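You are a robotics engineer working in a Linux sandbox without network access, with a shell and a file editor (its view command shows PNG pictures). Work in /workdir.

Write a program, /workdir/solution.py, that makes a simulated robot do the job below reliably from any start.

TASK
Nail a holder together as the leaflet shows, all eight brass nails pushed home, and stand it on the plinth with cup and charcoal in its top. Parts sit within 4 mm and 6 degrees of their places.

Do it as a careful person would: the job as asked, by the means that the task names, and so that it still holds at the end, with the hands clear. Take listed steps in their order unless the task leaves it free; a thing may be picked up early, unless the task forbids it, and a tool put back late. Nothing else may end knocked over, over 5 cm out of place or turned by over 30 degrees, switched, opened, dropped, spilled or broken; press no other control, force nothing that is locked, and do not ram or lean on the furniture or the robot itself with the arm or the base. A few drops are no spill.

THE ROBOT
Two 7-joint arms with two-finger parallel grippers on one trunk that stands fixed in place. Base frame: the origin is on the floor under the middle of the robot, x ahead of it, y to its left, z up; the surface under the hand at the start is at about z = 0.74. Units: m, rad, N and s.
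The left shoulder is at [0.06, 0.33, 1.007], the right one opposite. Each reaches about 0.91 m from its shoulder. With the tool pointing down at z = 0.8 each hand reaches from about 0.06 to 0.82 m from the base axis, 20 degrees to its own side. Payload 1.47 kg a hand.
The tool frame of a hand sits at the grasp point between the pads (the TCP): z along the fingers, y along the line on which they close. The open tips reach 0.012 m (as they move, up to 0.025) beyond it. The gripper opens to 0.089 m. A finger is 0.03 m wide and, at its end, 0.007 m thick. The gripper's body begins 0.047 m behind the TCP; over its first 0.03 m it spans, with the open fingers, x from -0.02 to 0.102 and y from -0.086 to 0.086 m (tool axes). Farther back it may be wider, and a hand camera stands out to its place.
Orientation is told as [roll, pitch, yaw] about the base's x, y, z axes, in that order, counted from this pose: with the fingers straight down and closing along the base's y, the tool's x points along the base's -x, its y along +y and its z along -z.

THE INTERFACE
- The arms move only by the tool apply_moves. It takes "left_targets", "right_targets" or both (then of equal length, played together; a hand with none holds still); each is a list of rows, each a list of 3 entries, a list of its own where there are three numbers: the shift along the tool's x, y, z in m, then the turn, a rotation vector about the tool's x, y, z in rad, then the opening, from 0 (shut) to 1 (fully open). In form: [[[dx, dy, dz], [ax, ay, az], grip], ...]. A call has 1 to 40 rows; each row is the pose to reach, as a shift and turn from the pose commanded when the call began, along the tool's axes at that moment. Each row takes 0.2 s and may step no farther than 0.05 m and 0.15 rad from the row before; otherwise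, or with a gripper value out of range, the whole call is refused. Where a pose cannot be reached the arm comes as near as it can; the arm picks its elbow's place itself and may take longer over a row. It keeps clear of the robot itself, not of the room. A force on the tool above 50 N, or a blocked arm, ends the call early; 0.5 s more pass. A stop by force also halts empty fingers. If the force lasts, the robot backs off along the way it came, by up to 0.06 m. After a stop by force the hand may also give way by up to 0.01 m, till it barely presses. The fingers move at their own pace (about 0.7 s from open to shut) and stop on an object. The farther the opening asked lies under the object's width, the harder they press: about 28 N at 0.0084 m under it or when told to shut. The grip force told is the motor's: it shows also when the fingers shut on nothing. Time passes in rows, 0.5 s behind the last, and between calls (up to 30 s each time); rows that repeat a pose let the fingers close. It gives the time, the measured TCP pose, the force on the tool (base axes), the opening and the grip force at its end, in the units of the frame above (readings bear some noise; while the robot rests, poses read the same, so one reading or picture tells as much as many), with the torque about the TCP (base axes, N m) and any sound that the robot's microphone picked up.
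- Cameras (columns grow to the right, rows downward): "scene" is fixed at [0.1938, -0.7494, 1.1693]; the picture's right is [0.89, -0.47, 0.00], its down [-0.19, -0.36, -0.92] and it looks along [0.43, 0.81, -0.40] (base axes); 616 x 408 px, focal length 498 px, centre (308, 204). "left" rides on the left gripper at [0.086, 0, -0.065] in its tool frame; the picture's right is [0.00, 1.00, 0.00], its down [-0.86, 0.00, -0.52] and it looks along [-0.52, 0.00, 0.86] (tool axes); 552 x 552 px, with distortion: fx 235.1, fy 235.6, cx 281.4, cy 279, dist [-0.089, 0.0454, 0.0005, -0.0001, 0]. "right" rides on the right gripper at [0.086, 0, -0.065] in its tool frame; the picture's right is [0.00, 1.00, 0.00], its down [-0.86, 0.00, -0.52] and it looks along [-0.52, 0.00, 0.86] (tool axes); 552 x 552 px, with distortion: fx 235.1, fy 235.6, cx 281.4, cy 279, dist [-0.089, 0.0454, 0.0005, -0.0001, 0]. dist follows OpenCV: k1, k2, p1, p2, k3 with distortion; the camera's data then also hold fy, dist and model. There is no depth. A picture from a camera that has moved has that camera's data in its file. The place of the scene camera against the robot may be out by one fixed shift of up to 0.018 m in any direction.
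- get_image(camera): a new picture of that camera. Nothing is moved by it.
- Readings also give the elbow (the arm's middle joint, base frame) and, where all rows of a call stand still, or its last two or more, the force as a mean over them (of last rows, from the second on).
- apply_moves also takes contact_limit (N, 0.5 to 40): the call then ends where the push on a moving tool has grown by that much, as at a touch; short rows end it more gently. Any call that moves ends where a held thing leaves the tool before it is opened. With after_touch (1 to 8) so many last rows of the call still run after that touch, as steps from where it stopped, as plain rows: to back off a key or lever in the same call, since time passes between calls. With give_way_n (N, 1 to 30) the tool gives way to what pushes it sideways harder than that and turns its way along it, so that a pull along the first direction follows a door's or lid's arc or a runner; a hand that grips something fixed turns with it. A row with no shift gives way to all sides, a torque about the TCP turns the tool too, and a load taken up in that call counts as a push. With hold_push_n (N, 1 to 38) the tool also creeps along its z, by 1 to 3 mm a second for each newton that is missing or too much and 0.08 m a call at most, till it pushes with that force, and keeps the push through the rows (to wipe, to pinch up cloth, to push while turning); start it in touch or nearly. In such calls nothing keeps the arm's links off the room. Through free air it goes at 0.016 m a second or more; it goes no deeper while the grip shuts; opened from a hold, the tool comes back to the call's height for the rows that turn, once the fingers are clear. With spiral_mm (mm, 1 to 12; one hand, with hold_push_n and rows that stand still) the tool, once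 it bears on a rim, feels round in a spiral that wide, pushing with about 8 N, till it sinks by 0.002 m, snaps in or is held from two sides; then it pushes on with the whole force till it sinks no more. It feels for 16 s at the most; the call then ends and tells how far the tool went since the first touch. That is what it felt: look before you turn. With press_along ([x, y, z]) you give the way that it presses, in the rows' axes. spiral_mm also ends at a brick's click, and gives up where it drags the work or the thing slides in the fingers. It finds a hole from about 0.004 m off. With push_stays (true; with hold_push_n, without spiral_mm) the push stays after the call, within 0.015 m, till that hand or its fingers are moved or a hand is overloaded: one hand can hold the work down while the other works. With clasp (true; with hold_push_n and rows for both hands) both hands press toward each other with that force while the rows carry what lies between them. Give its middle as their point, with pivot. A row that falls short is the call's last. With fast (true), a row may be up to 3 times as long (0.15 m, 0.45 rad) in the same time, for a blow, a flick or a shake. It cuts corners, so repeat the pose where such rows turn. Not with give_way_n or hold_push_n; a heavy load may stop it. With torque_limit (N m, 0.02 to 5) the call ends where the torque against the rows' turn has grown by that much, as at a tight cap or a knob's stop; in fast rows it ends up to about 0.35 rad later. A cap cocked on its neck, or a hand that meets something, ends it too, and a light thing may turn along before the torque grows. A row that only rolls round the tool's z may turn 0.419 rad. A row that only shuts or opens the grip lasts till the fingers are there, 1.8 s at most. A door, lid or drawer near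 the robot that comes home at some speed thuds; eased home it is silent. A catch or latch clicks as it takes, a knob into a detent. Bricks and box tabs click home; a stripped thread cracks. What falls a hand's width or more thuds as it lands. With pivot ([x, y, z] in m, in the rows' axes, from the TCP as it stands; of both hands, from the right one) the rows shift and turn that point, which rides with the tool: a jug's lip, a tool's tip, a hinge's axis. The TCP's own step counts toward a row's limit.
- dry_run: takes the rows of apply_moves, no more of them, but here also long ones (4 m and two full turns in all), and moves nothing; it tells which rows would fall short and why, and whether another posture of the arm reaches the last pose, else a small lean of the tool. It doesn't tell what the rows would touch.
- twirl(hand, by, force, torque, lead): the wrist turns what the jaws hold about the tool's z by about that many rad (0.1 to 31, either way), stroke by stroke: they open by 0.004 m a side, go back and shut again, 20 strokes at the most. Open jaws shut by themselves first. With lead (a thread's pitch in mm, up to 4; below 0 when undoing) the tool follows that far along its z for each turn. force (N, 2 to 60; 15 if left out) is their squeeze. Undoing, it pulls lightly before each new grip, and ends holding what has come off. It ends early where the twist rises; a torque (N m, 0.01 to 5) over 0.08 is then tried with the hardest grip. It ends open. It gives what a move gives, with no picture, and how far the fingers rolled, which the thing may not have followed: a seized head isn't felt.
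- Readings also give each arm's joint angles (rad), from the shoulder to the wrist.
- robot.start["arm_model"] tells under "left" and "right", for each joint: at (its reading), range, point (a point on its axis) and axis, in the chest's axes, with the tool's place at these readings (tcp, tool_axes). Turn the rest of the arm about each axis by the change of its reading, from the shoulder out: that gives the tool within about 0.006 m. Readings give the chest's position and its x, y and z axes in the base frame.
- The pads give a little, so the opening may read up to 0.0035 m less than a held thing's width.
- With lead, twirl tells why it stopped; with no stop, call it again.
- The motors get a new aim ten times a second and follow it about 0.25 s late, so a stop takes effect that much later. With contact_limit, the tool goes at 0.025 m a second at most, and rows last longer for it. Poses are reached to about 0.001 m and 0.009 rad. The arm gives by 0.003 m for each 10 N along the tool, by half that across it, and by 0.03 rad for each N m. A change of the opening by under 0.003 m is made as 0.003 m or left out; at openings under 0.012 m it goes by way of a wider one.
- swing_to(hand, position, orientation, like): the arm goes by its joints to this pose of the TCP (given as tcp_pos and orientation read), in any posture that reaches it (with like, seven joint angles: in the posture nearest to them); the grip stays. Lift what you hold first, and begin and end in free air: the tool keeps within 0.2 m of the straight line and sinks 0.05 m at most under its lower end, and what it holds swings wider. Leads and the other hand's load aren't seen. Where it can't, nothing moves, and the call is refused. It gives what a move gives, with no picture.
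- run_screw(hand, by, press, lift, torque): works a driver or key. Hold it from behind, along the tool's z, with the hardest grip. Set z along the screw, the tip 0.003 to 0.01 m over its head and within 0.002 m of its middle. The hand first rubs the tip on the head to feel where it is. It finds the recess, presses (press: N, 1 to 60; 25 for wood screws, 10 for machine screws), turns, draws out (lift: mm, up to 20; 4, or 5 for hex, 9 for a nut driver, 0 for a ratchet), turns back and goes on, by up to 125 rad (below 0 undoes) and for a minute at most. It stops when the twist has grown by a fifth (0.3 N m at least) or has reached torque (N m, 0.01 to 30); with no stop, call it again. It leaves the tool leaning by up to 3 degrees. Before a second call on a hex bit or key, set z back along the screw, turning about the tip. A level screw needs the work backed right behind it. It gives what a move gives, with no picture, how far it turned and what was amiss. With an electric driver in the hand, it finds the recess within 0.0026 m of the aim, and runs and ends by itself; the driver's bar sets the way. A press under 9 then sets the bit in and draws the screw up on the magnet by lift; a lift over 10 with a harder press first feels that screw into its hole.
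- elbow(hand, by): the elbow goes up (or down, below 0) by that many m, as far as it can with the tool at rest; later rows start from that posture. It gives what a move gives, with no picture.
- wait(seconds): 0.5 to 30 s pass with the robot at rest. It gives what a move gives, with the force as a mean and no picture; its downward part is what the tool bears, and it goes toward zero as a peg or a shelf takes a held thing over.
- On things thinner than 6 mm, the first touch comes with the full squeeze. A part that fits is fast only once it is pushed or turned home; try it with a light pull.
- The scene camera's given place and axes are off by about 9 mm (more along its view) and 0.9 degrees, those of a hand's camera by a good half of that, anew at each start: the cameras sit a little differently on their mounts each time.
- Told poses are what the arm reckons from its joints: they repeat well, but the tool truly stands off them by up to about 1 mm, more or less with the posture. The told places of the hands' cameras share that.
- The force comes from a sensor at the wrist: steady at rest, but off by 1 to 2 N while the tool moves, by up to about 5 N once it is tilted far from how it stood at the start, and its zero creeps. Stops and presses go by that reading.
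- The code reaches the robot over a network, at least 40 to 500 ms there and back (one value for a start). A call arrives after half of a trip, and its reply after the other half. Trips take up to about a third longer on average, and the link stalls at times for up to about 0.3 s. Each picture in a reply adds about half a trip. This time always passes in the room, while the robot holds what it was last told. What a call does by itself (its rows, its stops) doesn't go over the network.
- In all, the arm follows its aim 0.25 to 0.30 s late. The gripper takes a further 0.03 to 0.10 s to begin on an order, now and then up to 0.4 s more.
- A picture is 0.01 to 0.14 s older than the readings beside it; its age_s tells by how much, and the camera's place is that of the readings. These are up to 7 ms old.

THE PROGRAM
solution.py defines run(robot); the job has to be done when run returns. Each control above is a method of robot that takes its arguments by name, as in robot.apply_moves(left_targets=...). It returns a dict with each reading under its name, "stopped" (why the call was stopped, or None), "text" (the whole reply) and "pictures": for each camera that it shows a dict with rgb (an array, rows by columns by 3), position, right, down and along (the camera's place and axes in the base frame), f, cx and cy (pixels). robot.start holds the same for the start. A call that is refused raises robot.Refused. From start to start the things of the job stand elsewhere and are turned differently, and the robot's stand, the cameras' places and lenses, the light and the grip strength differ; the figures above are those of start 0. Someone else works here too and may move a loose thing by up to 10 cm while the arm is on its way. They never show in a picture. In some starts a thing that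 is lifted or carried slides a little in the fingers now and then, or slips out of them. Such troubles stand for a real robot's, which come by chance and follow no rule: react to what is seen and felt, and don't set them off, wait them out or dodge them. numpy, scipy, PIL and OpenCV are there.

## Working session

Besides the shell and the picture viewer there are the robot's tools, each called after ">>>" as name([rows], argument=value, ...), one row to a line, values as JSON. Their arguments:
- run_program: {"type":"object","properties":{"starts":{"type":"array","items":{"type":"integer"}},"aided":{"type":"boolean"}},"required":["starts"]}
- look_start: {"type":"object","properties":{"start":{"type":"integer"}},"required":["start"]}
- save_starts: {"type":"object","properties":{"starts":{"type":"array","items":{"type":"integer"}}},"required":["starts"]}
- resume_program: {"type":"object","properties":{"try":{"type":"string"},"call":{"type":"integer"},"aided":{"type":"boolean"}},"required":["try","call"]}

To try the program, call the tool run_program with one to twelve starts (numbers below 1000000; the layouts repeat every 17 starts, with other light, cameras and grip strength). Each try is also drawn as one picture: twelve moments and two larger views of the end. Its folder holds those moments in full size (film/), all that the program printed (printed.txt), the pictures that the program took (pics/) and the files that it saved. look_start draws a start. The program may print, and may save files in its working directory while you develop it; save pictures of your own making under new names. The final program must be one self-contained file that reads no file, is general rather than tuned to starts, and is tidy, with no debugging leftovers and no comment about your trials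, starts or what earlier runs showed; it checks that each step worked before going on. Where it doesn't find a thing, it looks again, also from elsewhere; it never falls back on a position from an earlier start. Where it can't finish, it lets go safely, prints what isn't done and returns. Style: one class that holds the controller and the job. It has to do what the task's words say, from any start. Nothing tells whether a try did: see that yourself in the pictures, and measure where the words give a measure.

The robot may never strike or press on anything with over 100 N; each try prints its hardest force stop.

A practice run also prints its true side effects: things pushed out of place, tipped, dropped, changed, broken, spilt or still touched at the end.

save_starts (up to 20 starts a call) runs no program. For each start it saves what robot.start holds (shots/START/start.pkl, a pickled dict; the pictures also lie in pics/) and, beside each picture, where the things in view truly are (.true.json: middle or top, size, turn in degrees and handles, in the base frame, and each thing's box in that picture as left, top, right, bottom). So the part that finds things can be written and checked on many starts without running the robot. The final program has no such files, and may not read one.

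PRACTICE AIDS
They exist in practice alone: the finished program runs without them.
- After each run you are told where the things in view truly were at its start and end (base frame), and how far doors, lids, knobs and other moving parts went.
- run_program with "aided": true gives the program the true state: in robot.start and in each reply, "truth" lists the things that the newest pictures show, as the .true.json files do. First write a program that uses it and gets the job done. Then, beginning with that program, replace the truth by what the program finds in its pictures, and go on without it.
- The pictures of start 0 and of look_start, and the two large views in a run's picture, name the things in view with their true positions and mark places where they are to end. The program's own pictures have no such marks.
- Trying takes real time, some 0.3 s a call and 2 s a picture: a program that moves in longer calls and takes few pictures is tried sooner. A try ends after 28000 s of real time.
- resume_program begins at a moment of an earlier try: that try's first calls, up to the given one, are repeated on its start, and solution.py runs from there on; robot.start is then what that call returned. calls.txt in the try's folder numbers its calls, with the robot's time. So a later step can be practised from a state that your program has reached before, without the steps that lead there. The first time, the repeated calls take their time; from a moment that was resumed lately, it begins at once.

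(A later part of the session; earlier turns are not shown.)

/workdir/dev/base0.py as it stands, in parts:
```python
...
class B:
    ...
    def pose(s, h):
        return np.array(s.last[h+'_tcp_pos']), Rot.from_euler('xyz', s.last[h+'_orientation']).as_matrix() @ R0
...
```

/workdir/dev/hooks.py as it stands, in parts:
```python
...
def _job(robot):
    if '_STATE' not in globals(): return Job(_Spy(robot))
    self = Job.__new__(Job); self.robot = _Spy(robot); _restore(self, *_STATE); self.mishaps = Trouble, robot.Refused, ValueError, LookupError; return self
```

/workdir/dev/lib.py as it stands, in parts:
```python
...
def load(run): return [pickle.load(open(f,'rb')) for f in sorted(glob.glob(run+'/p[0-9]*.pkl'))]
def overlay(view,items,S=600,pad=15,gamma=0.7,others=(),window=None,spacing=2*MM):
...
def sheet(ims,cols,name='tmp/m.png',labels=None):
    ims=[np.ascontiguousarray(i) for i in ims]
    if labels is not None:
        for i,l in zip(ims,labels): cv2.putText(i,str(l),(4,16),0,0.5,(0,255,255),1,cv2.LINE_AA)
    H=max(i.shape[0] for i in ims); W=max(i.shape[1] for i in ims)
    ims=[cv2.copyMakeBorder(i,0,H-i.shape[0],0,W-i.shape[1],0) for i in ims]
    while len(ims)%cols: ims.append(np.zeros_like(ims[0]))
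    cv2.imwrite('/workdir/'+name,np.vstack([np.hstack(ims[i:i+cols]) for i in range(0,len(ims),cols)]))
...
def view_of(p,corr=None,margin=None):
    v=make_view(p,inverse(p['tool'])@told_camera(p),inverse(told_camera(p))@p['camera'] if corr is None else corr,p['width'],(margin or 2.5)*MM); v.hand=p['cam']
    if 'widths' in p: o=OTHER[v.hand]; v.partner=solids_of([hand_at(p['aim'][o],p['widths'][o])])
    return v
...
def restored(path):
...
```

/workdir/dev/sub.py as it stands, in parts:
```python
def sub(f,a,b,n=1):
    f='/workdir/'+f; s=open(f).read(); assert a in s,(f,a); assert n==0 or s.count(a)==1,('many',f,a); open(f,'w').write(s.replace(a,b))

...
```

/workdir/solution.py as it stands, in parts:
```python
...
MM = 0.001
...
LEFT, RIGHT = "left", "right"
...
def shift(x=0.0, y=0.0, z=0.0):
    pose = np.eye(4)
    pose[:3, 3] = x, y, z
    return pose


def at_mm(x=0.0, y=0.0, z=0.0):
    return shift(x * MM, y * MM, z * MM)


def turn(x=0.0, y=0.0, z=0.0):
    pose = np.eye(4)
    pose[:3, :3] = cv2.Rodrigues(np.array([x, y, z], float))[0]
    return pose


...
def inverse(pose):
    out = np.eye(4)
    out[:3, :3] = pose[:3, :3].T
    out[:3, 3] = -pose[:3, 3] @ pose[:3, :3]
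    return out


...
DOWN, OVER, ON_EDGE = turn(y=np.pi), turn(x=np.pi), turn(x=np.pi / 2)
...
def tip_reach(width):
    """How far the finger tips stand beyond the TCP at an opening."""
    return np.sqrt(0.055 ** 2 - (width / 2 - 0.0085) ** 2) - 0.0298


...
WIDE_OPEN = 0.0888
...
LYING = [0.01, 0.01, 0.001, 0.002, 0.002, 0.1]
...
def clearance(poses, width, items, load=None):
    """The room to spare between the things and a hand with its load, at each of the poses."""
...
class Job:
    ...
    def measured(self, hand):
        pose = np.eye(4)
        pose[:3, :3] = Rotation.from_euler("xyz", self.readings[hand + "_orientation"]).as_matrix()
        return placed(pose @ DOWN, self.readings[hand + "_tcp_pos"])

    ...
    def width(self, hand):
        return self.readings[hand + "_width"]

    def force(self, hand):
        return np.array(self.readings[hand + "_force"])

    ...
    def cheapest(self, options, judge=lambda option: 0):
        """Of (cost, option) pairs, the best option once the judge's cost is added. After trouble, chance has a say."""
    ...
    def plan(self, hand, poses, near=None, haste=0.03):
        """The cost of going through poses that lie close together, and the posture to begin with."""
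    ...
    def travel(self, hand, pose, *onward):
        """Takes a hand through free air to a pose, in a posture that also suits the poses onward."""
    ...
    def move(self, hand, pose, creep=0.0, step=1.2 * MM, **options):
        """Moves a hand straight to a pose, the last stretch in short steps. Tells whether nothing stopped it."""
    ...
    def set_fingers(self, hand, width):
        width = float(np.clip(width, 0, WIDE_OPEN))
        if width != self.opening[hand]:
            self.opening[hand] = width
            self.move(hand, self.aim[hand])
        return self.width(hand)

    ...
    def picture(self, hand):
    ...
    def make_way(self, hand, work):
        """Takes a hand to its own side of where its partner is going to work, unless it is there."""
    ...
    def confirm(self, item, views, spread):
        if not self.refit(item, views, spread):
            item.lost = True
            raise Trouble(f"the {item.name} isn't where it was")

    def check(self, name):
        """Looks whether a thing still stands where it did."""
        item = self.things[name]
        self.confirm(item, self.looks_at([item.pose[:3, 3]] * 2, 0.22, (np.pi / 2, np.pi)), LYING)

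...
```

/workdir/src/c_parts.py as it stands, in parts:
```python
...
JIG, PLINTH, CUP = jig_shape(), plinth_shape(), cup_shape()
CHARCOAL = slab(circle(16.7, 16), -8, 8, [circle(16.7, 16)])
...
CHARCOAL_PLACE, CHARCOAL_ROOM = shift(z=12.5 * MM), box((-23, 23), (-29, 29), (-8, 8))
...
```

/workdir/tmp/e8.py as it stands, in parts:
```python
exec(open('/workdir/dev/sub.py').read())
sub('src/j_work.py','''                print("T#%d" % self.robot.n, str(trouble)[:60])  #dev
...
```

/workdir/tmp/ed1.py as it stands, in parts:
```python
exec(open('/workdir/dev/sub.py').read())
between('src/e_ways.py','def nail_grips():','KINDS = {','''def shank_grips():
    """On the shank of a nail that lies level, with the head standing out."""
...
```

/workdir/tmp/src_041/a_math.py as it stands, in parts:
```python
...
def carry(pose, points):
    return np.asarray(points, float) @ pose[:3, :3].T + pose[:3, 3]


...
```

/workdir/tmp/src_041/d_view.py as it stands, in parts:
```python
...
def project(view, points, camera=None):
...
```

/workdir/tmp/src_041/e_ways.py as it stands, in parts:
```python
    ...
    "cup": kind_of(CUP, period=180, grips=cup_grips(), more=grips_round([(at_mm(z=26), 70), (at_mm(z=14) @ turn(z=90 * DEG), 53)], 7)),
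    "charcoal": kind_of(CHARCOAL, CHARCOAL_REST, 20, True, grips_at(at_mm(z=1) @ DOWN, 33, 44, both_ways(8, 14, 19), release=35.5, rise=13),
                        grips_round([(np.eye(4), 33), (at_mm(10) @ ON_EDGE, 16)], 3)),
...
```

View /workdir/start0/pics/000_scene.png

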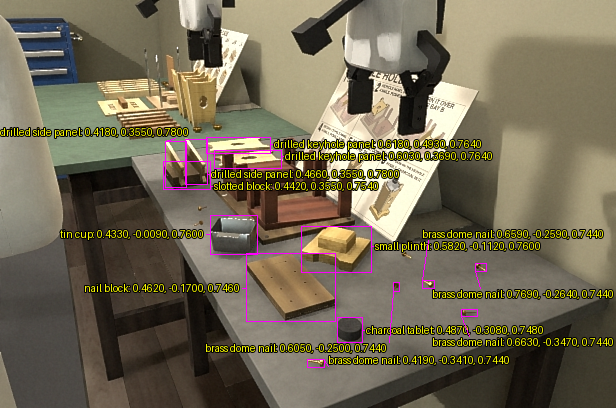

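```bash
cd /workdir && cat dev/build.py && cat dev/hooks.py | head -120 && cat dev/t_coal.py | head -30; sed -n 20,40p runs/043_start259/calls.txt | cut -c1-120
```

```text
import glob,sys,base64
src=''.join(open(f).read() for f in sorted(glob.glob('/workdir/src/[a-z]_*.py')))
if len(sys.argv)>1 and sys.argv[1]=='final':
    src=''.join(l for l in src.splitlines(True) if not l.rstrip().endswith('#dev'))
    exec(open('/workdir/dev/wrap.py').read()); src=wrapped(src); open('/workdir/tmp/wrapped.txt','w').write('\n'.join('\n'.join(d) for d in done))
else:
    src+=open('/workdir/dev/hooks.py').read()
    for f in sys.argv[1:]:
        if f.endswith('.pkl'): src+='_STATE = (%r, %d)\n'%(base64.b64encode(open(f,'rb').read()).decode(),int(f[-8:-4]))
        else: src+=open(f).read()
open('/workdir/solution.py','w').write(src); compile(src,'solution.py','exec'); print('built',len(src.splitlines()))
import symtable,builtins
_src=open('/workdir/solution.py').read(); _top=symtable.symtable(_src,'s','exec'); _g={s.get_name() for s in _top.get_symbols() if s.is_assigned() or s.is_imported() or s.is_namespace()}; _used=set()
def _walk(t):
    for s in t.get_symbols():
        if s.is_global() and s.is_referenced():
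            _used.add(s.get_name())
            if s.get_name() not in _g and not hasattr(builtins,s.get_name()) and s.get_name()!='_STATE': print('UNDEFINED',s.get_name(),'in',t.get_name())
    for c in t.get_children(): _walk(c)
_walk(_top); print('unused:',sorted(n for n in _g-_used if not n.startswith('_') and n!='run'))
import re as _re
_defs=set(_re.findall(r'^    def (\w+)',_src,_re.M))|set(_re.findall(r'self\.(\w+)(?:, self\.\w+)* (?:=|in range)',_src))|set(_re.findall(r', self\.(\w+) =',_src))|{'log','trace','keep','save','done'}
print('unknown attrs:',sorted(set(_re.findall(r'self\.(\w+)',_src))-_defs))


import warnings; warnings.simplefilter('ignore')
import pickle as _pk, time as _time, sys, traceback as _tb
np.set_printoptions(suppress=True, linewidth=250)
_LOG = open('log.txt', 'w'); _T0 = _time.time(); _N = [0]
def _fmt(a):
    if isinstance(a, np.ndarray):
        if a.shape == (4, 4): return '<%s %s>' % (_fmt((a[:3, 3] / MM).round(1)), _fmt((Rotation.from_matrix(a[:3, :3]).as_euler('xyz') / DEG).round(1)))
        return '[' + ' '.join('%g' % round(float(x), 4) for x in a.ravel()) + ']'
    if isinstance(a, (float, np.floating)): return '%g' % round(float(a), 4)
    return str(a)
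def _log(self, *a):
    _LOG.write('#%d %.0fs ' % (getattr(self.robot, 'n', 0), self.readings['clock']) + ' '.join(_fmt(x) for x in a) + '\n'); _LOG.flush()
def _trace(self, tag, hand):
    r = self.readings; m = self.measured(hand)
    extra = [l for l in r['text'].splitlines() if not l.startswith(('left_', 'right_', 'clock', 'chest', 'left joints', 'right joints'))]
    self.log('  .', tag, hand[0], m @ DOWN, 'e', ((m[:3, 3] - self.aim[hand][:3, 3]) / MM).round(1), 'F', self.force(hand), 'w', round(self.width(hand) / MM, 1), r[hand + '_finger_force'], *(['q', self.joints(hand).round(1)] if tag == 'swing' else []), *[e.replace('the force on the tool changed by as much as was asked; the commanded pose now lies on the row\'s line, as far along as the tool got', 'CONTACT') for e in extra])
def _keep(self, hand, picture, view):
    p = dict(picture); p.update(cam=hand, name=sys._getframe(2).f_code.co_name + '<' + sys._getframe(3).f_code.co_name, camera=view.camera, tool=view.tool, width=view.width, truth=self.robot.truth, call=self.robot.n, aim=dict(self.aim), widths={h: self.width(h) for h in OTHER},
             things={k: v.pose for k, v in self.things.items()}, load={h: (l.name, l.pose) if l else None for h, l in self.load.items()})
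    _pk.dump(p, open('p%03d.pkl' % _N[0], 'wb')); view.n = _N[0]; self.log('  . pic', _N[0], hand[0], p['name']); _N[0] += 1
Job.log, Job.trace, Job.keep = _log, _trace, _keep
class _Spy:
    def __init__(s, robot): s.r = robot; s.start = robot.start; s.Refused = robot.Refused; s.n = 0; s.truth = None
    def __getattr__(s, name):
        def call(**k):
            out = getattr(s.r, name)(**k)
            s.n += 1
            if name == 'get_image': s.truth = out.get('truth')
            return out
        return call
import io as _io, base64 as _b64
def _named():
    d = {k: v for k, v in globals().items() if isinstance(v, SimpleNamespace) and k.isupper()}
    for k, v in KINDS.items():
        d['kind ' + k] = v
        for i, g in enumerate(v.all_grips): d['grip %s %d' % (k, i)] = g
    return d
def _save(self, label):
    ids = {id(v): k for k, v in _named().items()}
    class P(_pk.Pickler):
        def persistent_id(s, o): return ids.get(id(o))
    with open('state%04d.pkl' % self.robot.n, 'wb') as f: P(f).dump({k: v for k, v in vars(self).items() if k not in ('robot', 'mishaps')})
    self.log('=== STATE', self.robot.n, label)
def _restore(self, text, n):
    names = _named()
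    class U(_pk.Unpickler):
        def persistent_load(s, k): return names[k]
    vars(self).update(U(_io.BytesIO(_b64.b64decode(text))).load()); self.robot.n = n
Job.save = _save
def _job(robot):
    if '_STATE' not in globals(): return Job(_Spy(robot))
    self = Job.__new__(Job); self.robot = _Spy(robot); _restore(self, *_STATE); self.mishaps = Trouble, robot.Refused, ValueError, LookupError; return self
exec(open('/workdir/dev/lib.py').read())
for r in sorted(glob.glob('/workdir/runs/'+sys.argv[1])):
    f=sorted(glob.glob(r+'/state*.pkl'))
    if not f: continue
    try: s=restored(f[-1])
    except Exception as e: print(r,e); continue
    T=s.things
    if 'cup' in T and 'charcoal' in T and 'holder' in T:
        c=(inverse(T['cup'].pose)@T['charcoal'].pose)[:3,3]/MM
        k=(inverse(T['holder'].pose@CUP_PLACE)@T['cup'].pose)[:3,3]/MM
        h=(inverse(T['plinth'].pose)@T['holder'].pose)[:3,3]/MM
        print(r[-12:],'coal',c.round(1),'cup',k.round(1),'holder',h.round(1))
20 29.7 s swing_to
21 29.9 s get_image
22 32.4 s swing_to
23 32.5 s get_image
24 35.9 s swing_to
25 36.0 s get_image
26 68.8 s swing_to
27 69.0 s get_image
28 70.7 s apply_moves
29 73.7 s apply_moves
30 74.8 s apply_moves
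31 77.2 s apply_moves
32 78.5 s apply_moves
33 81.1 s swing_to
34 82.0 s apply_moves
35 82.1 s get_image
36 83.8 s apply_moves
37 89.7 s apply_moves
38 90.6 s apply_moves
39 91.7 s apply_moves
40 94.5 s apply_moves
```

```bash
cd /workdir && cp solution.py tmp/final_043.py && cat > dev/x_depth.py <<'E'
def run(robot):
    self=_job(robot)
    cup=self.things['cup']; self.check('cup')
    hand=RIGHT
    opts=[(0,cup.pose@turn(z=a)) for a in (0,np.pi)]
    base=self.cheapest(opts,lambda p:self.plan(hand,[p@at_mm(z=100)@DOWN,p@at_mm(z=30)@DOWN])[0])
    rel=inverse(cup.pose)@base
    self.make_way(LEFT,base@at_mm(z=60)@DOWN)
    self.travel(hand,base@at_mm(z=90)@DOWN,base@at_mm(z=30)@DOWN)
    for w in (44,41,38,35.5,33,26):
        self.set_fingers(hand,WIDE_OPEN)
        self.confirm(cup,[self.picture(hand)],LYING); base=cup.pose@rel
        self.set_fingers(hand,w*MM)
        at=lambda z: base@shift(z=z*MM+tip_reach(w*MM))@DOWN
        self.move(hand,at(45))
        self.move(hand,at(-2),1,0.6*MM,contact_limit=3)
        m=inverse(base)@self.measured(hand)
        print('w',w,round(self.width(hand)/MM,1),'tip',((m[:3,3]-(0,0,tip_reach(w*MM)))/MM).round(1),self.force(hand),'model room',(clearance([self.measured(hand)],w*MM,[cup])/MM).round(1))
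        self.move(hand,base@at_mm(z=90)@DOWN)
    self.set_fingers(hand,WIDE_OPEN); self.picture(hand)
E
python3 dev/build.py runs/043_start259/state0025.pkl dev/x_depth.py
```

```text
built 2440
unused: []
unknown attrs: []
```

>>> resume_program(try="043_start259", call=25)

```text
start 259: the program ran to its end; ended at 116 s after 42 calls; force stops 0; side effects: none; picture: runs/044_start259/film.png
truly, at the start (base frame, m): small plinth middle [0.305, 0.037, 0.76], turned -8.0 degrees; drilled side panel middle [0.359, 0.286, 0.78], turned -99.0 degrees; drilled side panel middle [0.312, 0.294, 0.78], turned -99.0 degrees; drilled keyhole panel middle [0.498, 0.289, 0.764], turned 179.0 degrees; drilled keyhole panel middle [0.5, 0.414, 0.764], turned 179.0 degrees; tin cup middle [0.602, -0.26, 0.76], turned -100.0 degrees; charcoal tablet middle [0.302, -0.4, 0.748], turned -149.0 degrees; brass dome nail middle [0.291, -0.293, 0.744], turned -16.0 degrees; brass dome nail middle [0.439, -0.459, 0.744], turned 161.0 degrees; nail block middle [0.362, -0.27, 0.746], turned -90.0 degrees; leaflet middle [0.699, 0.044, 0.873], turned -89.0 degrees; slotted block middle [0.335, 0.29, 0.754], turned -99.0 degrees
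truly, at the end (base frame, m): small plinth middle [0.305, 0.037, 0.76], turned -8.0 degrees; drilled side panel middle [0.359, 0.286, 0.78], turned -99.0 degrees; drilled side panel middle [0.312, 0.294, 0.78], turned -99.0 degrees; drilled keyhole panel middle [0.498, 0.289, 0.764], turned 179.0 degrees; drilled keyhole panel middle [0.5, 0.414, 0.764], turned 179.0 degrees; tin cup middle [0.609, -0.273, 0.76], turned -123.0 degrees; charcoal tablet middle [0.302, -0.4, 0.748], turned -149.0 degrees; brass dome nail middle [0.527, -0.173, 0.744], turned -132.0 degrees; brass dome nail middle [0.291, -0.293, 0.744], turned -16.0 degrees; brass dome nail middle [0.439, -0.459, 0.744], turned 161.0 degrees; brass dome nail middle [0.533, -0.225, 0.744], turned 133.0 degrees; brass dome nail middle [0.47, -0.223, 0.744], turned 168.0 degrees; brass dome nail middle [0.441, -0.168, 0.744], turned -63.0 degrees; brass dome nail middle [0.441, -0.268, 0.744], turned 112.0 degrees; brass dome nail middle [0.668, -0.354, 0.744], turned 66.0 degrees; panel rest middle [0.499, 0.349, 0.75], turned -91.0 degrees
truly, parts that move: light switch turns from -8 (shut) to 8 (open) degrees: 8 at the start, 8 to 8 on the way, 8 at the end
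w 44 43.7 tip [ 0.6 -0.8 33.2] [-0.5  0.   0.9] model room [2.6]
w 41 40.7 tip [-0.2 -0.4 33.1] [ 0.1 -0.3  0.1] model room [2.6]
w 38 37.2 tip [ 0.3 -0.1 21.4] [-0.4  0.4 -0.2] model room [-0.1]
w 35.5 35.3 tip [-0.2  0.2 14.3] [ 0.   0.4 -0.5] model room [-0.1]
w 33 33.1 tip [ 0.4 -0.2  4. ] [0.1 0.1 0.1] model room [0.1]
w 26 25.8 tip [-0.2  0.1  3.6] [-0.3  0.4 -0.1] model room [2.8]
```

```bash
cd /workdir && grep "refit" runs/044_start259/log.txt | cut -c1-140; python3 - <<'E'
import json,glob
s=set()
for f in glob.glob('/workdir/shots/*/pics/*.true.json')+glob.glob('/workdir/shots/*/*.true.json'):
    d=json.load(open(f)); d=d if isinstance(d,list) else d.get('things',d)
    for t in d:
        if isinstance(t,dict) and t.get('name') in('charcoal tablet','tin cup'): s.add((t['name'],tuple(t['size'])))
print(s)
E
grep -h -B8 "sits charcoal" runs/04[13]*/log.txt | grep -o " w [0-9.]* [0-9.]*" | awk '{print $2}' | sort -n | uniq -c | tr '\n' ';'
```

```text
#29 43s refit cup 0.7801 <[602.1 -259.9 739.2] [0 0.1 79.2]> by [1.4178 0.2007 -1.1328] [-0.0551 0.0317 -0.3809]
#31 47s refit cup 0.7662 <[601.8 -258.9 738.8] [-0.1 -0.1 79.7]> by [-0.29 0.9768 -0.3768] [0.1157 -0.1291 0.5381]
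#37 55s refit cup 0.7535 <[601.6 -258.7 738.9] [-0.1 -0.1 79.9]> by [-0.1814 0.2123 0.0473] [0.0517 -0.0244 0.1682]
#43 64s refit cup 0.7593 <[601.9 -258.3 738.5] [-0.1 -0.4 79.7]> by [0.2654 0.4705 -0.3944] [0.2195 -0.0244 -0.2367]
#49 74s refit cup 0.7216 <[619.3 -264.3 739.5] [-0 -0.2 57.3]> by [17.4181 -5.9942 1.0392] [-0.0821 0.0803 -22.4109]
#55 87s refit cup 0.7049 <[608.7 -273.7 740.2] [-0.1 -0.2 57.2]> by [-10.5774 -9.3957 0.7055] [-0.0681 -0.0107 -0.0772]
#61 102s refit cup 0.7066 <[609.2 -273.4 740.3] [-0.1 -0.3 56.7]> by [0.5317 0.243 0.11] [0.049 -0.0982 -0.5202]
{('tin cup', (0.084, 0.072, 0.04)), ('charcoal tablet', (0.033, 0.033, 0.016))}
      6 32.6;     18 32.7;     24 32.8;     21 32.9;      2 33.9;      2 35.2;     12 35.5;     22 35.6;      8 35.7;      1 88.4;      4 88.7;     14 88.8;      3 88.9;      1 89;
```

```bash
cd /workdir && cp -r src tmp/src_043 && grep -n "release=35.5" src/*.py && python3 - <<'E'
exec(open('/workdir/dev/sub.py').read())
sub('src/e_ways.py','release=35.5, rise=13','release=34.4, rise=5')
E
python3 dev/build.py runs/043_start259/state0680.pkl dev/x_all.py; dev/L 043_start259 620 664 | cut -c1-190
```

```text
src/e_ways.py:117:    "charcoal": kind_of(CHARCOAL, CHARCOAL_REST, 20, True, grips_at(at_mm(z=1) @ DOWN, 33, 44, both_ways(8, 14, 19), release=35.5, rise=13),
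built 2425
unused: []
unknown attrs: []
#620 1143s pic 76 r look<looks_at
#620 1143s refit cup 0.7789 <[602.2 -259.9 739.3] [-0.1 0 79.3]> by [1.5952 0.1784 -1.0126] [-0.0355 -0.0712 -0.2898]
#620 1143s === STATE 620 after 
#620 1143s === STEP stand the holder on the plinth
#620 1143s fetch holder right 0.0 g1 right 0.5 g1
#621 1149s swing l <[418.7 299.5 959.3] [0.2 -0.3 -90]> e [-1.3 -0.5 -0.7] F [-0.5 0.5 -0.4] w 88.9 0 q [0.1 -0.4 0 2.4 0 1.1 1.7]
#622 1151s swing r <[456.9 -54.9 879] [0 0.1 179.7]> e [-0.3 0.2 0.1] F [-0.1 0.1 -0.3] w 88.9 0.1 q [0.6 0.2 0 2.1 -0 0.9 0.6]
#623 1152s move r <[457.4 -54.8 863.8] [-0.1 0.1 179.7]> e [0.2 0.3 -0.1] F [-0.3 -0.1 -0.1] w 88.9 0
#624 1152s pic 77 r take<fetch
#624 1152s refit holder 0.7703 <[484 -54.3 801] [0.2 0.1 -0]> by [0.7754 0.8324 -0.0056] [0.0421 -0.0699 0.1629]
#625 1153s move r <[457.6 -53.8 863.7] [-0.1 0.1 179.7]> e [-0.4 0.6 -0.2] F [0.1 0 -0.3] w 88.9 0.1
#626 1156s move r <[458.1 -54 823.6] [-0.1 0.1 179.7]> e [0.1 0.4 -0.3] F [-0.4 -0.3 -0.3] w 88.9 0
#627 1157s move r <[458.2 -54.2 824] [-0.1 0.1 -179.8]> e [0.2 0.2 0.1] F [-0.2 0.3 0] w 80.9 28.1
#628 1162s move r <[457.7 -54.6 924.4] [-0.1 0 -179.8]> e [-0.3 -0.2 0.5] F [-0.3 0 -2] w 80.9 27.8
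#629 1163s move r <[457.8 -53.8 939.2] [-0.1 0 -179.8]> e [-0.2 0.6 0.3] F [-0.1 -0.5 -1.6] w 80.9 27.6
#630 1167s swing r <[333.9 -53.8 960.8] [34.7 23.2 -176.3]> e [-0.3 -0.3 0.2] F [-0.6 -0.3 -3.2] w 80.9 27.9 q [2 0 -0.9 2.1 -0.6 1.5 1.4]
#630 1167s unlike [-0.22 -0.01 0.22 0 -0 0 0]
#630 1167s refused 3 <[281.8 40.5 865.3] [12.2 90 -176.1]> [2.5816 0.8717 -0.9776 2.3144 -0.9478 1.072 2.5949]
#631 1169s swing r <[309.9 0.3 900.9] [41 59.3 -166.4]> e [0.9 0.1 0] F [-0.5 -0.9 -4.1] w 80.9 27.9 q [2.3 0.5 -1 2.2 -0.8 1.2 2]
#631 1169s refused 2 <[281.8 40.5 865.3] [12.2 90 -176.1]> [2.5816 0.8717 -0.9776 2.3144 -0.9478 1.072 2.5949]
#631 1169s refused 1 <[296.1 22 881.6] [40.8 75.8 -158.5]> [2.4618 0.6628 -0.9768 2.2717 -0.8524 1.16 2.2925]
#632 1170s swing r <[303.3 11.6 891.2] [40.9 67.5 -162.8]> e [0.2 0.2 0.3] F [-0.5 -0.9 -4.1] w 80.9 27.8 q [2.4 0.5 -1 2.2 -0.8 1.2 2.1]
#632 1170s refused 0 <[296.1 22 881.6] [40.8 75.8 -158.5]> [2.4618 0.6628 -0.9768 2.2717 -0.8524 1.16 2.2925]
#633 1172s move r <[296.1 22 881.5] [41.2 75.9 -158]> e [0 0 -0.1] F [-0.4 -1.2 -4.3] w 80.9 28
#633 1172s swing r <[296.1 22 881.5] [41.2 75.9 -158]> e [0 0 -0.1] F [-0.4 -1.2 -4.3] w 80.9 28 q [2.3 0.6 -0.8 2.3 -0.9 1.2 2.4]
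#633 1172s unlike [-0.13 -0.09 0.15 -0.01 -0.1 0.09 0.06]
#633 1172s swing r <[296.1 22 881.5] [41.2 75.9 -158]> e [0 0 -0.1] F [-0.4 -1.2 -4.3] w 80.9 28 q [2.3 0.6 -0.8 2.3 -0.9 1.2 2.4]
#633 1172s unlike [-0.13 -0.09 0.15 -0.01 -0.1 0.09 0.06]
#633 1172s refused 1 <[281.8 40.5 865.3] [12.2 90 -176.1]> [2.5816 0.8717 -0.9776 2.3144 -0.9478 1.072 2.5949]
#633 1172s refused 0 <[288.6 30.2 868.2] [42.9 82.7 -151.1]> [2.4548 0.7213 -0.9043 2.2872 -0.9479 1.16 2.4755]
#634 1174s move r <[288.1 30.2 867.8] [42.6 82.6 -151.2]> e [-0.5 -0 -0.4] F [-0.9 -1 -4.2] w 80.9 28
#634 1174s swing r <[288.1 30.2 867.8] [42.6 82.6 -151.2]> e [-0.5 -0 -0.4] F [-0.9 -1 -4.2] w 80.9 28 q [2.2 0.6 -0.7 2.3 -1.1 1.3 2.6]
#634 1174s unlike [-0.22 -0.14 0.24 -0.01 -0.14 0.15 0.08]
#634 1174s refused 0 <[281.8 40.5 865.3] [12.2 90 -176.1]> [2.5816 0.8717 -0.9776 2.3144 -0.9478 1.072 2.5949]
#635 1175s move r <[282 40.2 865.6] [1.6 89.9 173.2]> e [0.2 -0.3 0.3] F [-1 -1.5 -4.5] w 80.9 27.3
#635 1175s swing r <[282 40.2 865.6] [1.6 89.9 173.2]> e [0.2 -0.3 0.3] F [-1 -1.5 -4.5] w 80.9 27.3 q [2.1 0.6 -0.5 2.3 -1.2 1.4 2.7]
#635 1175s unlike [-0.44 -0.27 0.45 -0.03 -0.27 0.32 0.15]
#635 1175s swing r <[282 40.2 865.6] [1.6 89.9 173.2]> e [0.2 -0.3 0.3] F [-1 -1.5 -4.5] w 80.9 27.3 q [2.1 0.6 -0.5 2.3 -1.2 1.4 2.7]
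#635 1175s unlike [-0.44 -0.27 0.45 -0.03 -0.27 0.32 0.15]
#635 1175s swing r <[282 40.2 865.6] [1.6 89.9 173.2]> e [0.2 -0.3 0.3] F [-1 -1.5 -4.5] w 80.9 27.3 q [2.1 0.6 -0.5 2.3 -1.2 1.4 2.7]
#635 1175s unlike [-0.44 -0.27 0.45 -0.03 -0.27 0.32 0.15]
#635 1175s swing r <[282 40.2 865.6] [1.6 89.9 173.2]> e [0.2 -0.3 0.3] F [-1 -1.5 -4.5] w 80.9 27.3 q [2.1 0.6 -0.5 2.3 -1.2 1.4 2.7]
#635 1175s unlike [-0.44 -0.27 0.45 -0.03 -0.27 0.32 0.15]
#636 1176s move r <[281.7 40.5 850.7] [-4.4 89.8 167.2]> e [-0.1 -0 0.4] F [-1.1 -1.3 -4.3] w 80.9 28
#637 1176s pic 78 r place<persist
#637 1176s refit holder 0.7704 <[304.5 36.7 876] [29.2 -89.3 -37.7]> by [-0.3765 0.4568 0.0303] [-0.0468 -0.3712 0.3125]
#637 1176s refit plinth 0.8603 <[304.9 37 739.4] [0 -0 171.8]> by [0.4299 -0.1934 -0.1272] [-0.0001 -0.0039 0.1331]
#638 1180s move r <[282.5 40.3 845.3] [154 89.8 -33.8]> e [0.1 -0.3 -0.1] F [-0.8 -1.3 -4.1] w 80.9 28
#639 1184s move r <[282.2 40.7 810.3] [154 89.7 -34]> e [-0.2 0.1 7.4] F [-1 -1.4 -2.1] w 80.9 27.2 stopped in row 11 (right hand): CONTACT
#640 1185s move r <[282.2 40.7 810.3] [154.1 89.7 -33.8]> e [-0.2 0.1 0] F [-0.9 -1.6 -2.2] w 80.9 28
#641 1186s move r <[282.2 40.7 810.3] [154.2 89.7 -33.8]> e [-0.2 0.1 0] F [-0.9 -1.5 -2.5] w 88.9 0.1
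#642 1188s move r <[232.8 47.1 809.2] [153.5 89.7 -34.5]> e [-0.1 -0.5 -0.8] F [-1.1 -1.2 -2.8] w 88.9 0.1
#643 1188s pic 79 r place<persist
#643 1188s refit plinth 0.7518 <[305.3 37.7 739.1] [0.1 0 172.2]> by [0.3548 0.7238 -0.2697] [-0.1157 -0.0343 0.3778]
#643 1188s sits holder 0.7433 <[-0.3 -0.3 0.6] [-0.1 0.1 -0.3]>
#643 1188s === STATE 643 after stand the holder on the plinth
#643 1188s === STEP hang the cup in the holder
#643 1188s fetch cup right 0.0 g14 right 0.4 g14
#644 1191s move r <[218.8 49.1 823.8] [141.7 89.7 -46.1]> e [-0.1 -0.5 -0.3] F [-0.8 -1.5 -2.2] w 88.9 0.1
#644 1191s TROUBLE the right arm finds no free way 
#644 1191s === STATE 644 trouble
#645 1205s move r <[200.5 51.9 842.7] [150.9 89.8 -37]> e [30.8 -4.7 -30.8] F [-0.8 -0.9 -2.8] w 88.9 0 right hand out of reach, approached as far as the arm can: row 2 (row 2: the arm would
#645 1205s fetch cup right 0.0 g14 right 0.4 g14
#645 1205s TROUBLE the right arm finds no free way 
#645 1205s === STATE 645 trouble
#645 1205s refused 3 <[188.2 18.2 934.7] [-53.2 75.6 112.2]> [1.8232 0.2614 0.0358 2.2822 -1.0505 1.7347 2.8331]
#645 1205s refused 2 <[194.5 38.7 893.3] [-59.7 83 109]> [1.7896 0.4537 0.0614 2.2156 -1.1333 1.7433 2.8336]
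#645 1205s refused 1 <[197.6 46.4 869.2] [-64.3 86.6 106.2]> [1.7728 0.5499 0.0742 2.1823 -1.1746 1.7477 2.8338]
#645 1205s refused 0 <[199.1 49.5 856.4] [-69.3 88.4 101.9]> [1.7644 0.5979 0.0806 2.1657 -1.1953 1.7498 2.8339]
#646 1217s move r <[199.5 48.8 856.6] [-73 88.3 98.6]> e [0.4 -0.7 0.2] F [-0.9 -1.4 -2.8] w 88.9 0.1
#646 1217s swing r <[199.5 48.8 856.6] [-73 88.3 98.6]> e [0.4 -0.7 0.2] F [-0.9 -1.4 -2.8] w 88.9 0.1 q [1.5 0.6 0.3 2.2 -1.3 1.9 2.9]
#646 1217s unlike [-0.24 0.03 0.25 -0 -0.08 0.12 0.04]
#646 1217s refused 0 <[197.6 46.4 869.2] [-64.3 86.6 106.2]> [1.7728 0.5499 0.0742 2.1823 -1.1746 1.7477 2.8338]
#647 1218s move r <[197.7 46.5 869.3] [-66.4 86.8 104.2]> e [0.1 0.1 0.1] F [-1 -1.5 -2.6] w 88.9 0.2
#647 1218s swing r <[197.7 46.5 869.3] [-66.4 86.8 104.2]> e [0.1 0.1 0.1] F [-1 -1.5 -2.6] w 88.9 0.2 q [1.4 0.6 0.5 2.2 -1.3 1.9 2.9]
#647 1218s unlike [-0.35 0.06 0.38 -0.01 -0.11 0.18 0.05]
#647 1218s swing r <[197.7 46.5 869.3] [-66.4 86.8 104.2]> e [0.1 0.1 0.1] F [-1 -1.5 -2.6] w 88.9 0.2 q [1.4 0.6 0.5 2.2 -1.3 1.9 2.9]
#647 1218s unlike [-0.35 0.06 0.38 -0.01 -0.11 0.18 0.05]
#647 1218s refused 1 <[194.5 38.7 893.3] [-59.7 83 109]> [1.7896 0.4537 0.0614 2.2156 -1.1333 1.7433 2.8336]
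#647 1218s refused 0 <[196.5 42.1 880.4] [-69.4 85.8 100.5]> [1.6043 0.5299 0.2587 2.1933 -1.2081 1.8332 2.8603]
#648 1220s move r <[196.6 41.9 880.7] [-67.7 85.7 102.5]> e [0.1 -0.2 0.3] F [-0.8 -1.3 -2.8] w 88.9 0.1
#648 1220s swing r <[196.6 41.9 880.7] [-67.7 85.7 102.5]> e [0.1 -0.2 0.3] F [-0.8 -1.3 -2.8] w 88.9 0.1 q [1.1 0.7 0.9 2.2 -1.4 2.2 2.9]
#648 1220s unlike [-0.54 0.21 0.6 -0.01 -0.19 0.33 0.08]
#648 1220s refused 0 <[194.5 38.7 893.3] [-59.7 83 109]> [1.7896 0.4537 0.0614 2.2156 -1.1333 1.7433 2.8336]
#649 1222s move r <[193.9 38.6 893] [-58.9 82.9 109.9]> e [-0.6 -0.1 -0.3] F [-0.8 -1.5 -2.4] w 88.9 0
#649 1222s swing r <[193.9 38.6 893] [-58.9 82.9 109.9]> e [-0.6 -0.1 -0.3] F [-0.8 -1.5 -2.4] w 88.9 0 q [1 0.7 1 2.2 -1.4 2.2 3]
#649 1222s unlike [-0.81 0.27 0.9 -0.03 -0.25 0.45 0.13]
#649 1222s swing r <[193.9 38.6 893] [-58.9 82.9 109.9]> e [-0.6 -0.1 -0.3] F [-0.8 -1.5 -2.4] w 88.9 0 q [1 0.7 1 2.2 -1.4 2.2 3]
#649 1222s unlike [-0.81 0.27 0.9 -0.03 -0.25 0.45 0.13]
#649 1222s swing r <[193.9 38.6 893] [-58.9 82.9 109.9]> e [-0.6 -0.1 -0.3] F [-0.8 -1.5 -2.4] w 88.9 0 q [1 0.7 1 2.2 -1.4 2.2 3]
#649 1222s unlike [-0.81 0.27 0.9 -0.03 -0.25 0.45 0.13]
#649 1222s refused 2 <[188.2 18.2 934.7] [-53.2 75.6 112.2]> [1.8232 0.2614 0.0358 2.2822 -1.0505 1.7347 2.8331]
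#649 1222s refused 1 <[192 24.8 905.7] [-87.1 84.6 81.6]> [1.4011 0.4947 0.4989 2.2346 -1.2163 1.9623 2.8986]
#649 1222s refused 0 <[191.1 30.8 894.3] [-79.5 85.5 90]> [1.19 0.6114 0.7305 2.2108 -1.2991 2.0762 2.9313]
#650 1223s move r <[194.2 38.6 892.8] [-59.2 83 109.5]> e [3.1 7.8 -1.5] F [-0.9 -1.2 -2.4] w 88.9 0 right hand out of reach, approached as far as the arm can: row 1 (row 1: the arm would me
#650 1223s swing r <[194.2 38.6 892.8] [-59.2 83 109.5]> e [3.1 7.8 -1.5] F [-0.9 -1.2 -2.4] w 88.9 0 q [1 0.7 1 2.2 -1.4 2.2 3] right hand out of reach, approached as far as the arm can: ro
#650 1223s unlike [-0.21 0.12 0.23 -0.03 -0.08 0.12 0.03]
#651 1225s wait r <[194.2 38.6 892.9] [-59.3 83 109.5]> e [0 0 0] F [-1 -1.3 -2.4] w 88.9 0.1
#652 1226s move r <[194.2 38.6 892.9] [-59.2 83 109.5]> e [24.5 -4.8 -1.6] F [-0.9 -1.4 -2.7] w 88.9 0.1 right hand out of reach, approached as far as the arm can: row 1 (row 1: the arm woul
#652 1226s fetch cup right 0.4 g18 right 1.0 g18
#652 1226s TROUBLE the right arm finds no free way 
#652 1226s === STATE 652 trouble
#652 1226s refused 3 <[200.1 -42.9 984.6] [-64.7 79.2 92.8]> [1.0403 0.1651 0.8309 2.3595 -1.0159 1.9833 2.8331]
#652 1226s refused 2 <[200.5 1.5 944.4] [-69.2 82.6 94.5]> [1.0096 0.4475 0.8945 2.2722 -1.199 2.0876 2.8986]
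#652 1226s refused 1 <[198.3 21.1 919.6] [-65.7 83.2 100.7]> [0.9943 0.5888 0.9262 2.2286 -1.2905 2.1398 2.9313]
#652 1226s refused 0 <[196.7 30 906.3] [-62.6 83.2 105]> [0.9867 0.6594 0.9421 2.2068 -1.3362 2.1659 2.9476]
#653 1236s move r <[196.9 29.6 906.7] [-60.2 83.2 107.6]> e [0.2 -0.4 0.4] F [-1 -1.3 -2.6] w 88.9 0.1
#653 1236s swing r <[196.9 29.6 906.7] [-60.2 83.2 107.6]> e [0.2 -0.4 0.4] F [-1 -1.3 -2.6] w 88.9 0.1 q [0.9 0.7 1.1 2.2 -1.4 2.3 3]
#653 1236s unlike [-0.09 0.08 0.11 0 -0.05 0.09 0.01]
#653 1236s refused 0 <[198.3 21.1 919.6] [-65.7 83.2 100.7]> [0.9943 0.5888 0.9262 2.2286 -1.2905 2.1398 2.9313]
#654 1237s move r <[198.4 20.8 920] [-65 83.1 101.5]> e [0.1 -0.3 0.4] F [-0.8 -1.2 -2.8] w 88.9 0
#654 1237s swing r <[198.4 20.8 920] [-65 83.1 101.5]> e [0.1 -0.3 0.4] F [-0.8 -1.2 -2.8] w 88.9 0 q [0.8 0.8 1.2 2.2 -1.4 2.4 3]
#654 1237s unlike [-0.2 0.22 0.25 -0.01 -0.11 0.22 0.05]
#654 1237s swing r <[198.4 20.8 920] [-65 83.1 101.5]> e [0.1 -0.3 0.4] F [-0.8 -1.2 -2.8] w 88.9 0 q [0.8 0.8 1.2 2.2 -1.4 2.4 3]
#654 1237s unlike [-0.2 0.22 0.25 -0.01 -0.11 0.22 0.05]
#654 1237s refused 1 <[200.5 1.5 944.4] [-69.2 82.6 94.5]> [1.0096 0.4475 0.8945 2.2722 -1.199 2.0876 2.8986]
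#654 1237s refused 0 <[198.6 11.5 929.7] [-73.1 84.2 92.7]> [0.9043 0.6268 1.0347 2.2461 -1.2995 2.2253 2.9408]
#655 1238s move r <[198.4 21 919.8] [-65.1 83.1 101.4]> e [-0.2 9.5 -9.9] F [-0.7 -1.3 -2.9] w 88.9 0 right hand out of reach, approached as far as the arm can: row 1 (row 1: the arm would m
#655 1238s swing r <[198.4 21 919.8] [-65.1 83.1 101.4]> e [-0.2 9.5 -9.9] F [-0.7 -1.3 -2.9] w 88.9 0 q [0.8 0.8 1.2 2.2 -1.4 2.4 3] right hand out of reach, approached as far as the arm ca
#655 1238s unlike [-0.1 0.18 0.14 -0.03 -0.1 0.14 0.04]
#656 1240s wait r <[198.4 21 919.8] [-65.2 83.1 101.4]> e [0 0 0] F [-0.9 -1.3 -2.9] w 88.9 0.1
#657 1241s move r <[198.4 21 919.8] [-65.1 83.1 101.4]> e [39.4 20.1 -8.2] F [-0.9 -1.2 -3] w 88.9 0 right hand out of reach, approached as far as the arm can: row 1 (row 1: the arm would me
#657 1241s fetch cup right 0.0 g14 right 0.4 g14
#657 1241s refused 3 <[186.4 -9.4 939] [-29.2 85.4 133.6]> [0.9107 0.5265 1.0426 2.2704 -1.1729 2.1673 2.8842]
#657 1241s refused 2 <[192.5 6.6 929.5] [-51.6 85.2 113.4]> [0.8558 0.6662 1.1078 2.2442 -1.2864 2.2651 2.9336]
#657 1241s refused 1 <[195.5 14.2 924.7] [-60 84.4 105.9]> [0.8284 0.7361 1.1404 2.2311 -1.3432 2.3141 2.9583]
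#657 1241s refused 0 <[197 17.8 922.3] [-63 83.8 103.2]> [0.8147 0.7711 1.1567 2.2246 -1.3716 2.3385 2.9706]
#658 1248s move r <[196.6 17.9 922.5] [-64.6 83.7 101.4]> e [-0.4 0.1 0.2] F [-0.7 -1 -2.6] w 88.9 0.1
#658 1248s swing r <[196.6 17.9 922.5] [-64.6 83.7 101.4]> e [-0.4 0.1 0.2] F [-0.7 -1 -2.6] w 88.9 0.1 q [0.7 1 1.3 2.2 -1.5 2.6 3]
#658 1248s unlike [-0.09 0.22 0.15 -0.01 -0.1 0.21 0.04]
#658 1248s refused 0 <[195.5 14.2 924.7] [-60 84.4 105.9]> [0.8284 0.7361 1.1404 2.2311 -1.3432 2.3141 2.9583]
#659 1249s move r <[197 17.7 922.3] [-64.6 83.7 101.4]> e [1.5 3.5 -2.4] F [-0.8 -1.1 -2.5] w 88.9 0.2 right hand out of reach, approached as far as the arm can: row 1 (row 1: the arm would 
#659 1249s swing r <[197 17.7 922.3] [-64.6 83.7 101.4]> e [1.5 3.5 -2.4] F [-0.8 -1.1 -2.5] w 88.9 0.2 q [0.7 1 1.3 2.2 -1.5 2.6 3] right hand out of reach, approached as far as the arm can
#659 1249s unlike [-0.11 0.25 0.17 -0.02 -0.13 0.24 0.05]
#659 1249s swing r <[197 17.7 922.3] [-64.6 83.7 101.4]> e [1.5 3.5 -2.4] F [-0.8 -1.1 -2.5] w 88.9 0.2 q [0.7 1 1.3 2.2 -1.5 2.6 3] right hand out of reach, approached as far as the arm can
#659 1249s unlike [-0.11 0.25 0.17 -0.02 -0.13 0.24 0.05]
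#659 1249s refused 1 <[192.5 6.6 929.5] [-51.6 85.2 113.4]> [0.8558 0.6662 1.1078 2.2442 -1.2864 2.2651 2.9336]
#659 1249s refused 0 <[193.5 13 924.3] [-60.3 85.4 105.8]> [0.7884 0.8281 1.2069 2.2276 -1.3787 2.4076 2.9723]
#660 1250s move r <[197 17.7 922.3] [-64.6 83.7 101.4]> e [3.5 4.7 -2] F [-1 -1.1 -2.4] w 88.9 0
#660 1250s swing r <[197 17.7 922.3] [-64.6 83.7 101.4]> e [3.5 4.7 -2] F [-1 -1.1 -2.4] w 88.9 0 q [0.7 1 1.3 2.2 -1.5 2.6 3]
#660 1250s unlike [-0.07 0.16 0.1 -0.02 -0.09 0.14 0.04]
#661 1251s wait r <[197 17.7 922.3] [-64.6 83.7 101.4]> e [0 0 0] F [-0.9 -1.1 -2.3] w 88.9 0
#661 1251s TROUBLE the right arm was stopped on its way 
#661 1251s === STATE 661 trouble
#662 1254s swing r <[238.6 -66.8 986.4] [76.6 67.7 -139.7]> e [0.5 -0.2 0.4] F [-0.5 -1.1 -3.1] w 88.9 0 q [0.6 0.4 1.2 2.2 -1 2.2 2.4]
#663 1256s swing r <[333.2 -194.9 969.9] [42.1 39.1 139.2]> e [0.5 0.1 0.4] F [0.8 0.6 -1.3] w 88.9 0.1 q [0.3 0.1 0.6 2.1 -0.5 1.8 2]
#664 1257s swing r <[420.1 -300.5 960.1] [-0.2 -0.1 90.1]> e [0.1 -0.5 0.1] F [-0.1 0 0] w 88.9 0 q [0.1 -0.4 0 2.4 0 1.1 1.6]
#664 1257s fetch cup right 0.0 g14 right 0.4 g14
```

>>> resume_program(try="043_start259", call=680)

```text
start 259: the program ran to its end; ended at 1309 s after 21 calls; force stops 0; side effects: none; picture: runs/045_start259/film.png
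truly, at the start (base frame, m): small plinth middle [0.305, 0.037, 0.76], turned -8.0 degrees; drilled side panel middle [0.359, 0.286, 0.78], turned -99.0 degrees; drilled side panel middle [0.312, 0.294, 0.78], turned -99.0 degrees; drilled keyhole panel middle [0.498, 0.289, 0.764], turned 179.0 degrees; drilled keyhole panel middle [0.5, 0.414, 0.764], turned 179.0 degrees; tin cup middle [0.602, -0.26, 0.76], turned -100.0 degrees; charcoal tablet middle [0.302, -0.4, 0.748], turned -149.0 degrees; brass dome nail middle [0.291, -0.293, 0.744], turned -16.0 degrees; brass dome nail middle [0.439, -0.459, 0.744], turned 161.0 degrees; nail block middle [0.362, -0.27, 0.746], turned -90.0 degrees; leaflet middle [0.699, 0.044, 0.873], turned -89.0 degrees; slotted block middle [0.335, 0.29, 0.754], turned -99.0 degrees
truly, at the end (base frame, m): small plinth middle [0.305, 0.037, 0.76], turned -8.0 degrees; drilled side panel middle [0.299, 0.001, 0.835], turned 76.0 degrees; drilled side panel middle [0.31, 0.075, 0.835], turned -91.0 degrees; drilled keyhole panel middle [0.273, 0.042, 0.836], turned -8.0 degrees; drilled keyhole panel middle [0.336, 0.033, 0.836], turned 172.0 degrees; tin cup middle [0.305, 0.038, 0.884], turned -8.0 degrees; brass dome nail middle [0.487, -0.162, 0.743], turned -17.0 degrees; brass dome nail middle [0.391, -0.36, 0.743], turned -125.0 degrees; brass dome nail middle [0.331, -0.008, 0.885], turned 81.0 degrees; nail block middle [0.362, -0.27, 0.746], turned -90.0 degrees; slotted block middle [0.335, 0.29, 0.754], turned -100.0 degrees; panel rest middle [0.499, 0.348, 0.75], turned -91.0 degrees; leaflet middle [0.699, 0.044, 0.873], turned -89.0 degrees; brass thumb nut middle [0.48, 0.65, 0.747], turned -90.0 degrees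; short slat middle [0.352, 0.66, 0.753], turned 0.0 degrees; brass thumb nut middle [0.545, 0.65, 0.747], turned -90.0 degrees
truly, parts that move: light switch turns from -8 (shut) to 8 (open) degrees: 8 at the start, 8 to 8 on the way, 8 at the end
The holder is nailed together and stands on the plinth with cup and charcoal.
real 1476 cpu 7
```

```bash
cd /workdir && dev/L 045_start259 680 710 | cut -c1-190; grep -c "snap" runs/043_start259/log.txt; grep "snap" runs/043_start259/log.txt | cut -c1-20 | tr '\n' ' '; grep "^#645.*out of reach" runs/043_start259/log.txt | cut -c150-500; ls runs/045_start259/pics
```

```text
#680 1287s === STEP lay the charcoal in the cup
#680 1287s fetch charcoal right 1.7 g6 right 2.7 g6
#681 1274s swing r <[320.3 -141 955.9] [2.1 -0.1 -137.8]> e [0.1 -0.3 0.3] F [-0.3 0.1 -0.1] w 88.9 0.1 q [0.6 -0.5 0.1 2.5 -0 1.1 -0.1]
#682 1276s swing r <[307.3 -401.9 815.5] [-0.2 -14 168]> e [-0.3 -0.4 -0.1] F [0 0.1 0.3] w 88.9 0 q [-0.1 -0.3 -0.1 2.8 -0.1 0.9 -0]
#683 1276s pic 0 r take<fetch
#683 1276s refit charcoal 0.8303 <[300.5 -399.9 746.7] [-0 -0 171.2]> by [-1.2966 0.3176 -1.4681] [0.0532 0.0196 3.3633]
#684 1278s move r <[306.7 -400.9 814.5] [-0.2 -13.9 171.1]> e [0.3 -0 0.4] F [0 0.1 0.4] w 44.5 0
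#685 1281s move r <[306.7 -401 774.4] [-0.2 -13.9 171.1]> e [0.3 -0.1 0.3] F [-0.1 0.1 0.2] w 44.5 0.1
#686 1283s move r <[306.7 -401.1 774.5] [-0.1 -13.9 171]> e [0.3 -0.2 0.4] F [-0.2 -0.1 0.5] w 32.7 25.6
#687 1285s move r <[306.3 -401 814.1] [-0.2 -13.9 171.1]> e [-0.1 -0.1 -0] F [-0.3 0.3 -0.1] w 32.7 25.7
#688 1288s swing r <[314.2 43.9 1005.2] [1.7 -17 168]> e [-0.8 1.1 0.2] F [0.1 0 0.1] w 32.7 26.3 q [0.2 0.1 0.7 1.9 0.2 1.4 1]
#689 1289s swing r <[311.2 38.1 978.9] [0.2 -13.7 171.9]> e [-0.2 0.5 0.3] F [-0.2 0 -0.4] w 32.7 25.3 q [0.2 0 0.7 2 0.2 1.3 0.9]
#690 1290s move r <[311.1 37.2 953.6] [0.2 -13.7 171.9]> e [-0.3 -0.4 0] F [-0.5 0.1 0.3] w 32.7 25.5
#691 1290s pic 1 r place<persist
#691 1290s refit charcoal 0.8918 <[304.7 38 925.9] [0.2 1 172.1]> by [-0.373 0.0378 -0.0359] [-0.0325 0.7318 -0.1628]
#691 1290s refit cup 0.7161 <[304.4 37.8 863.8] [0.2 0.2 172.7]> by [-0.8214 -0.585 0.5752] [-0.1226 -0.0513 0.8172]
#692 1292s move r <[311.5 37.3 948.7] [0.5 -14.5 172.5]> e [0.3 0.1 -0.2] F [-0.4 0.3 -0.1] w 32.7 25.3
#693 1296s move r <[311.5 37.2 909.3] [0.5 -14.5 172.6]> e [0.3 0 0.4] F [-0.2 0.2 -0.2] w 32.7 25.2
#694 1296s move r <[311.6 37.2 909.4] [0.5 -14.5 172.6]> e [0.4 0 0.1] F [0.2 0.2 -0.2] w 32.7 25.4
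#695 1298s move r <[311.6 37.2 909.5] [0.5 -14.5 172.6]> e [0.4 0 0.2] F [0.1 0.2 -0.1] w 34.6 0
#696 1301s move r <[311.1 36.9 974.4] [0.5 -14.4 172.5]> e [-0.1 -0.3 0.1] F [0.2 0.2 0.2] w 34.6 0
#697 1302s move r <[311.1 37 974.4] [0.5 -14.5 172.5]> e [-0.1 -0.2 0.1] F [0.2 0.4 0.1] w 88.9 0
#698 1302s pic 2 r place<persist
#698 1302s refit cup 0.7953 <[304.2 37.5 863.8] [0.2 0.2 171.6]> by [-0.1992 -0.3846 0.0193] [-0.0005 -0.0051 -1.1497]
#698 1302s sits charcoal 0.4496 <[-1 0.3 -0.8] [-0 -0 0]>
#698 1302s refit charcoal 0.8177 <[307.2 36.6 875.4] [-0.2 -6.9 170.5]> by [2.0774 -0.4346 -0.1486] [1.54 6.8827 -1.1413]
#698 1302s === STATE 698 after lay the charcoal in the cup
#699 1306s swing r <[420.1 -299.6 959.8] [0.2 -0.1 135.2]> e [0.1 0.4 -0.2] F [-0.3 0.1 0.1] w 88.9 0.1 q [0 -0.4 0 2.4 0 1.1 0.9]
#700 1307s move l <[420.7 299.4 959.7] [-0.2 -0.1 -90.1]> e [0.7 -0.6 -0.3] F [0 0.4 0.1] w 88.9 0.1
#701 1309s move r <[420.1 -299.6 959.8] [0.2 -0.1 135.2]> e [0.1 0.4 -0.2] F [-0.2 0.2 -0.1] w 88.9 0
8
#117 234s   . move l #180 344s   . move l #227 427s   . move l #283 524s   . move l #393 746s   . move l #452 851s   . move l #527 982s   . move l #602 1113s   . move  r as the arm can: row 2 (row 2: the arm would meet the robot's body; short by 0.009 m and 0.0 rad)
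738_right.json
738_right.png
741_right.json
741_right.png
750_right.json
750_right.png
757_right.json
757_right.png
```

```bash
cd /workdir && python3 - <<'E'
exec(open('dev/lib.py').read())
ims=[]
for r in ('runs/043_start259','runs/045_start259'):
    P=load(r)[-2:]
    S=restored(sorted(glob.glob(r+'/state*.pkl'))[-1]); cup=S.things['cup'].pose
    for p in P:
        v=view_of(p); c=project(v,carry(cup,np.array([[0,0,0.03]])))[0]
        ims.append(overlay(v,[(CUP,cup),(CHARCOAL,cup@CHARCOAL_PLACE)],S=520,gamma=0.5,window=(c[0],c[1],75),spacing=4*MM))
sheet(ims,2)
E
```

```text
(no output)
```

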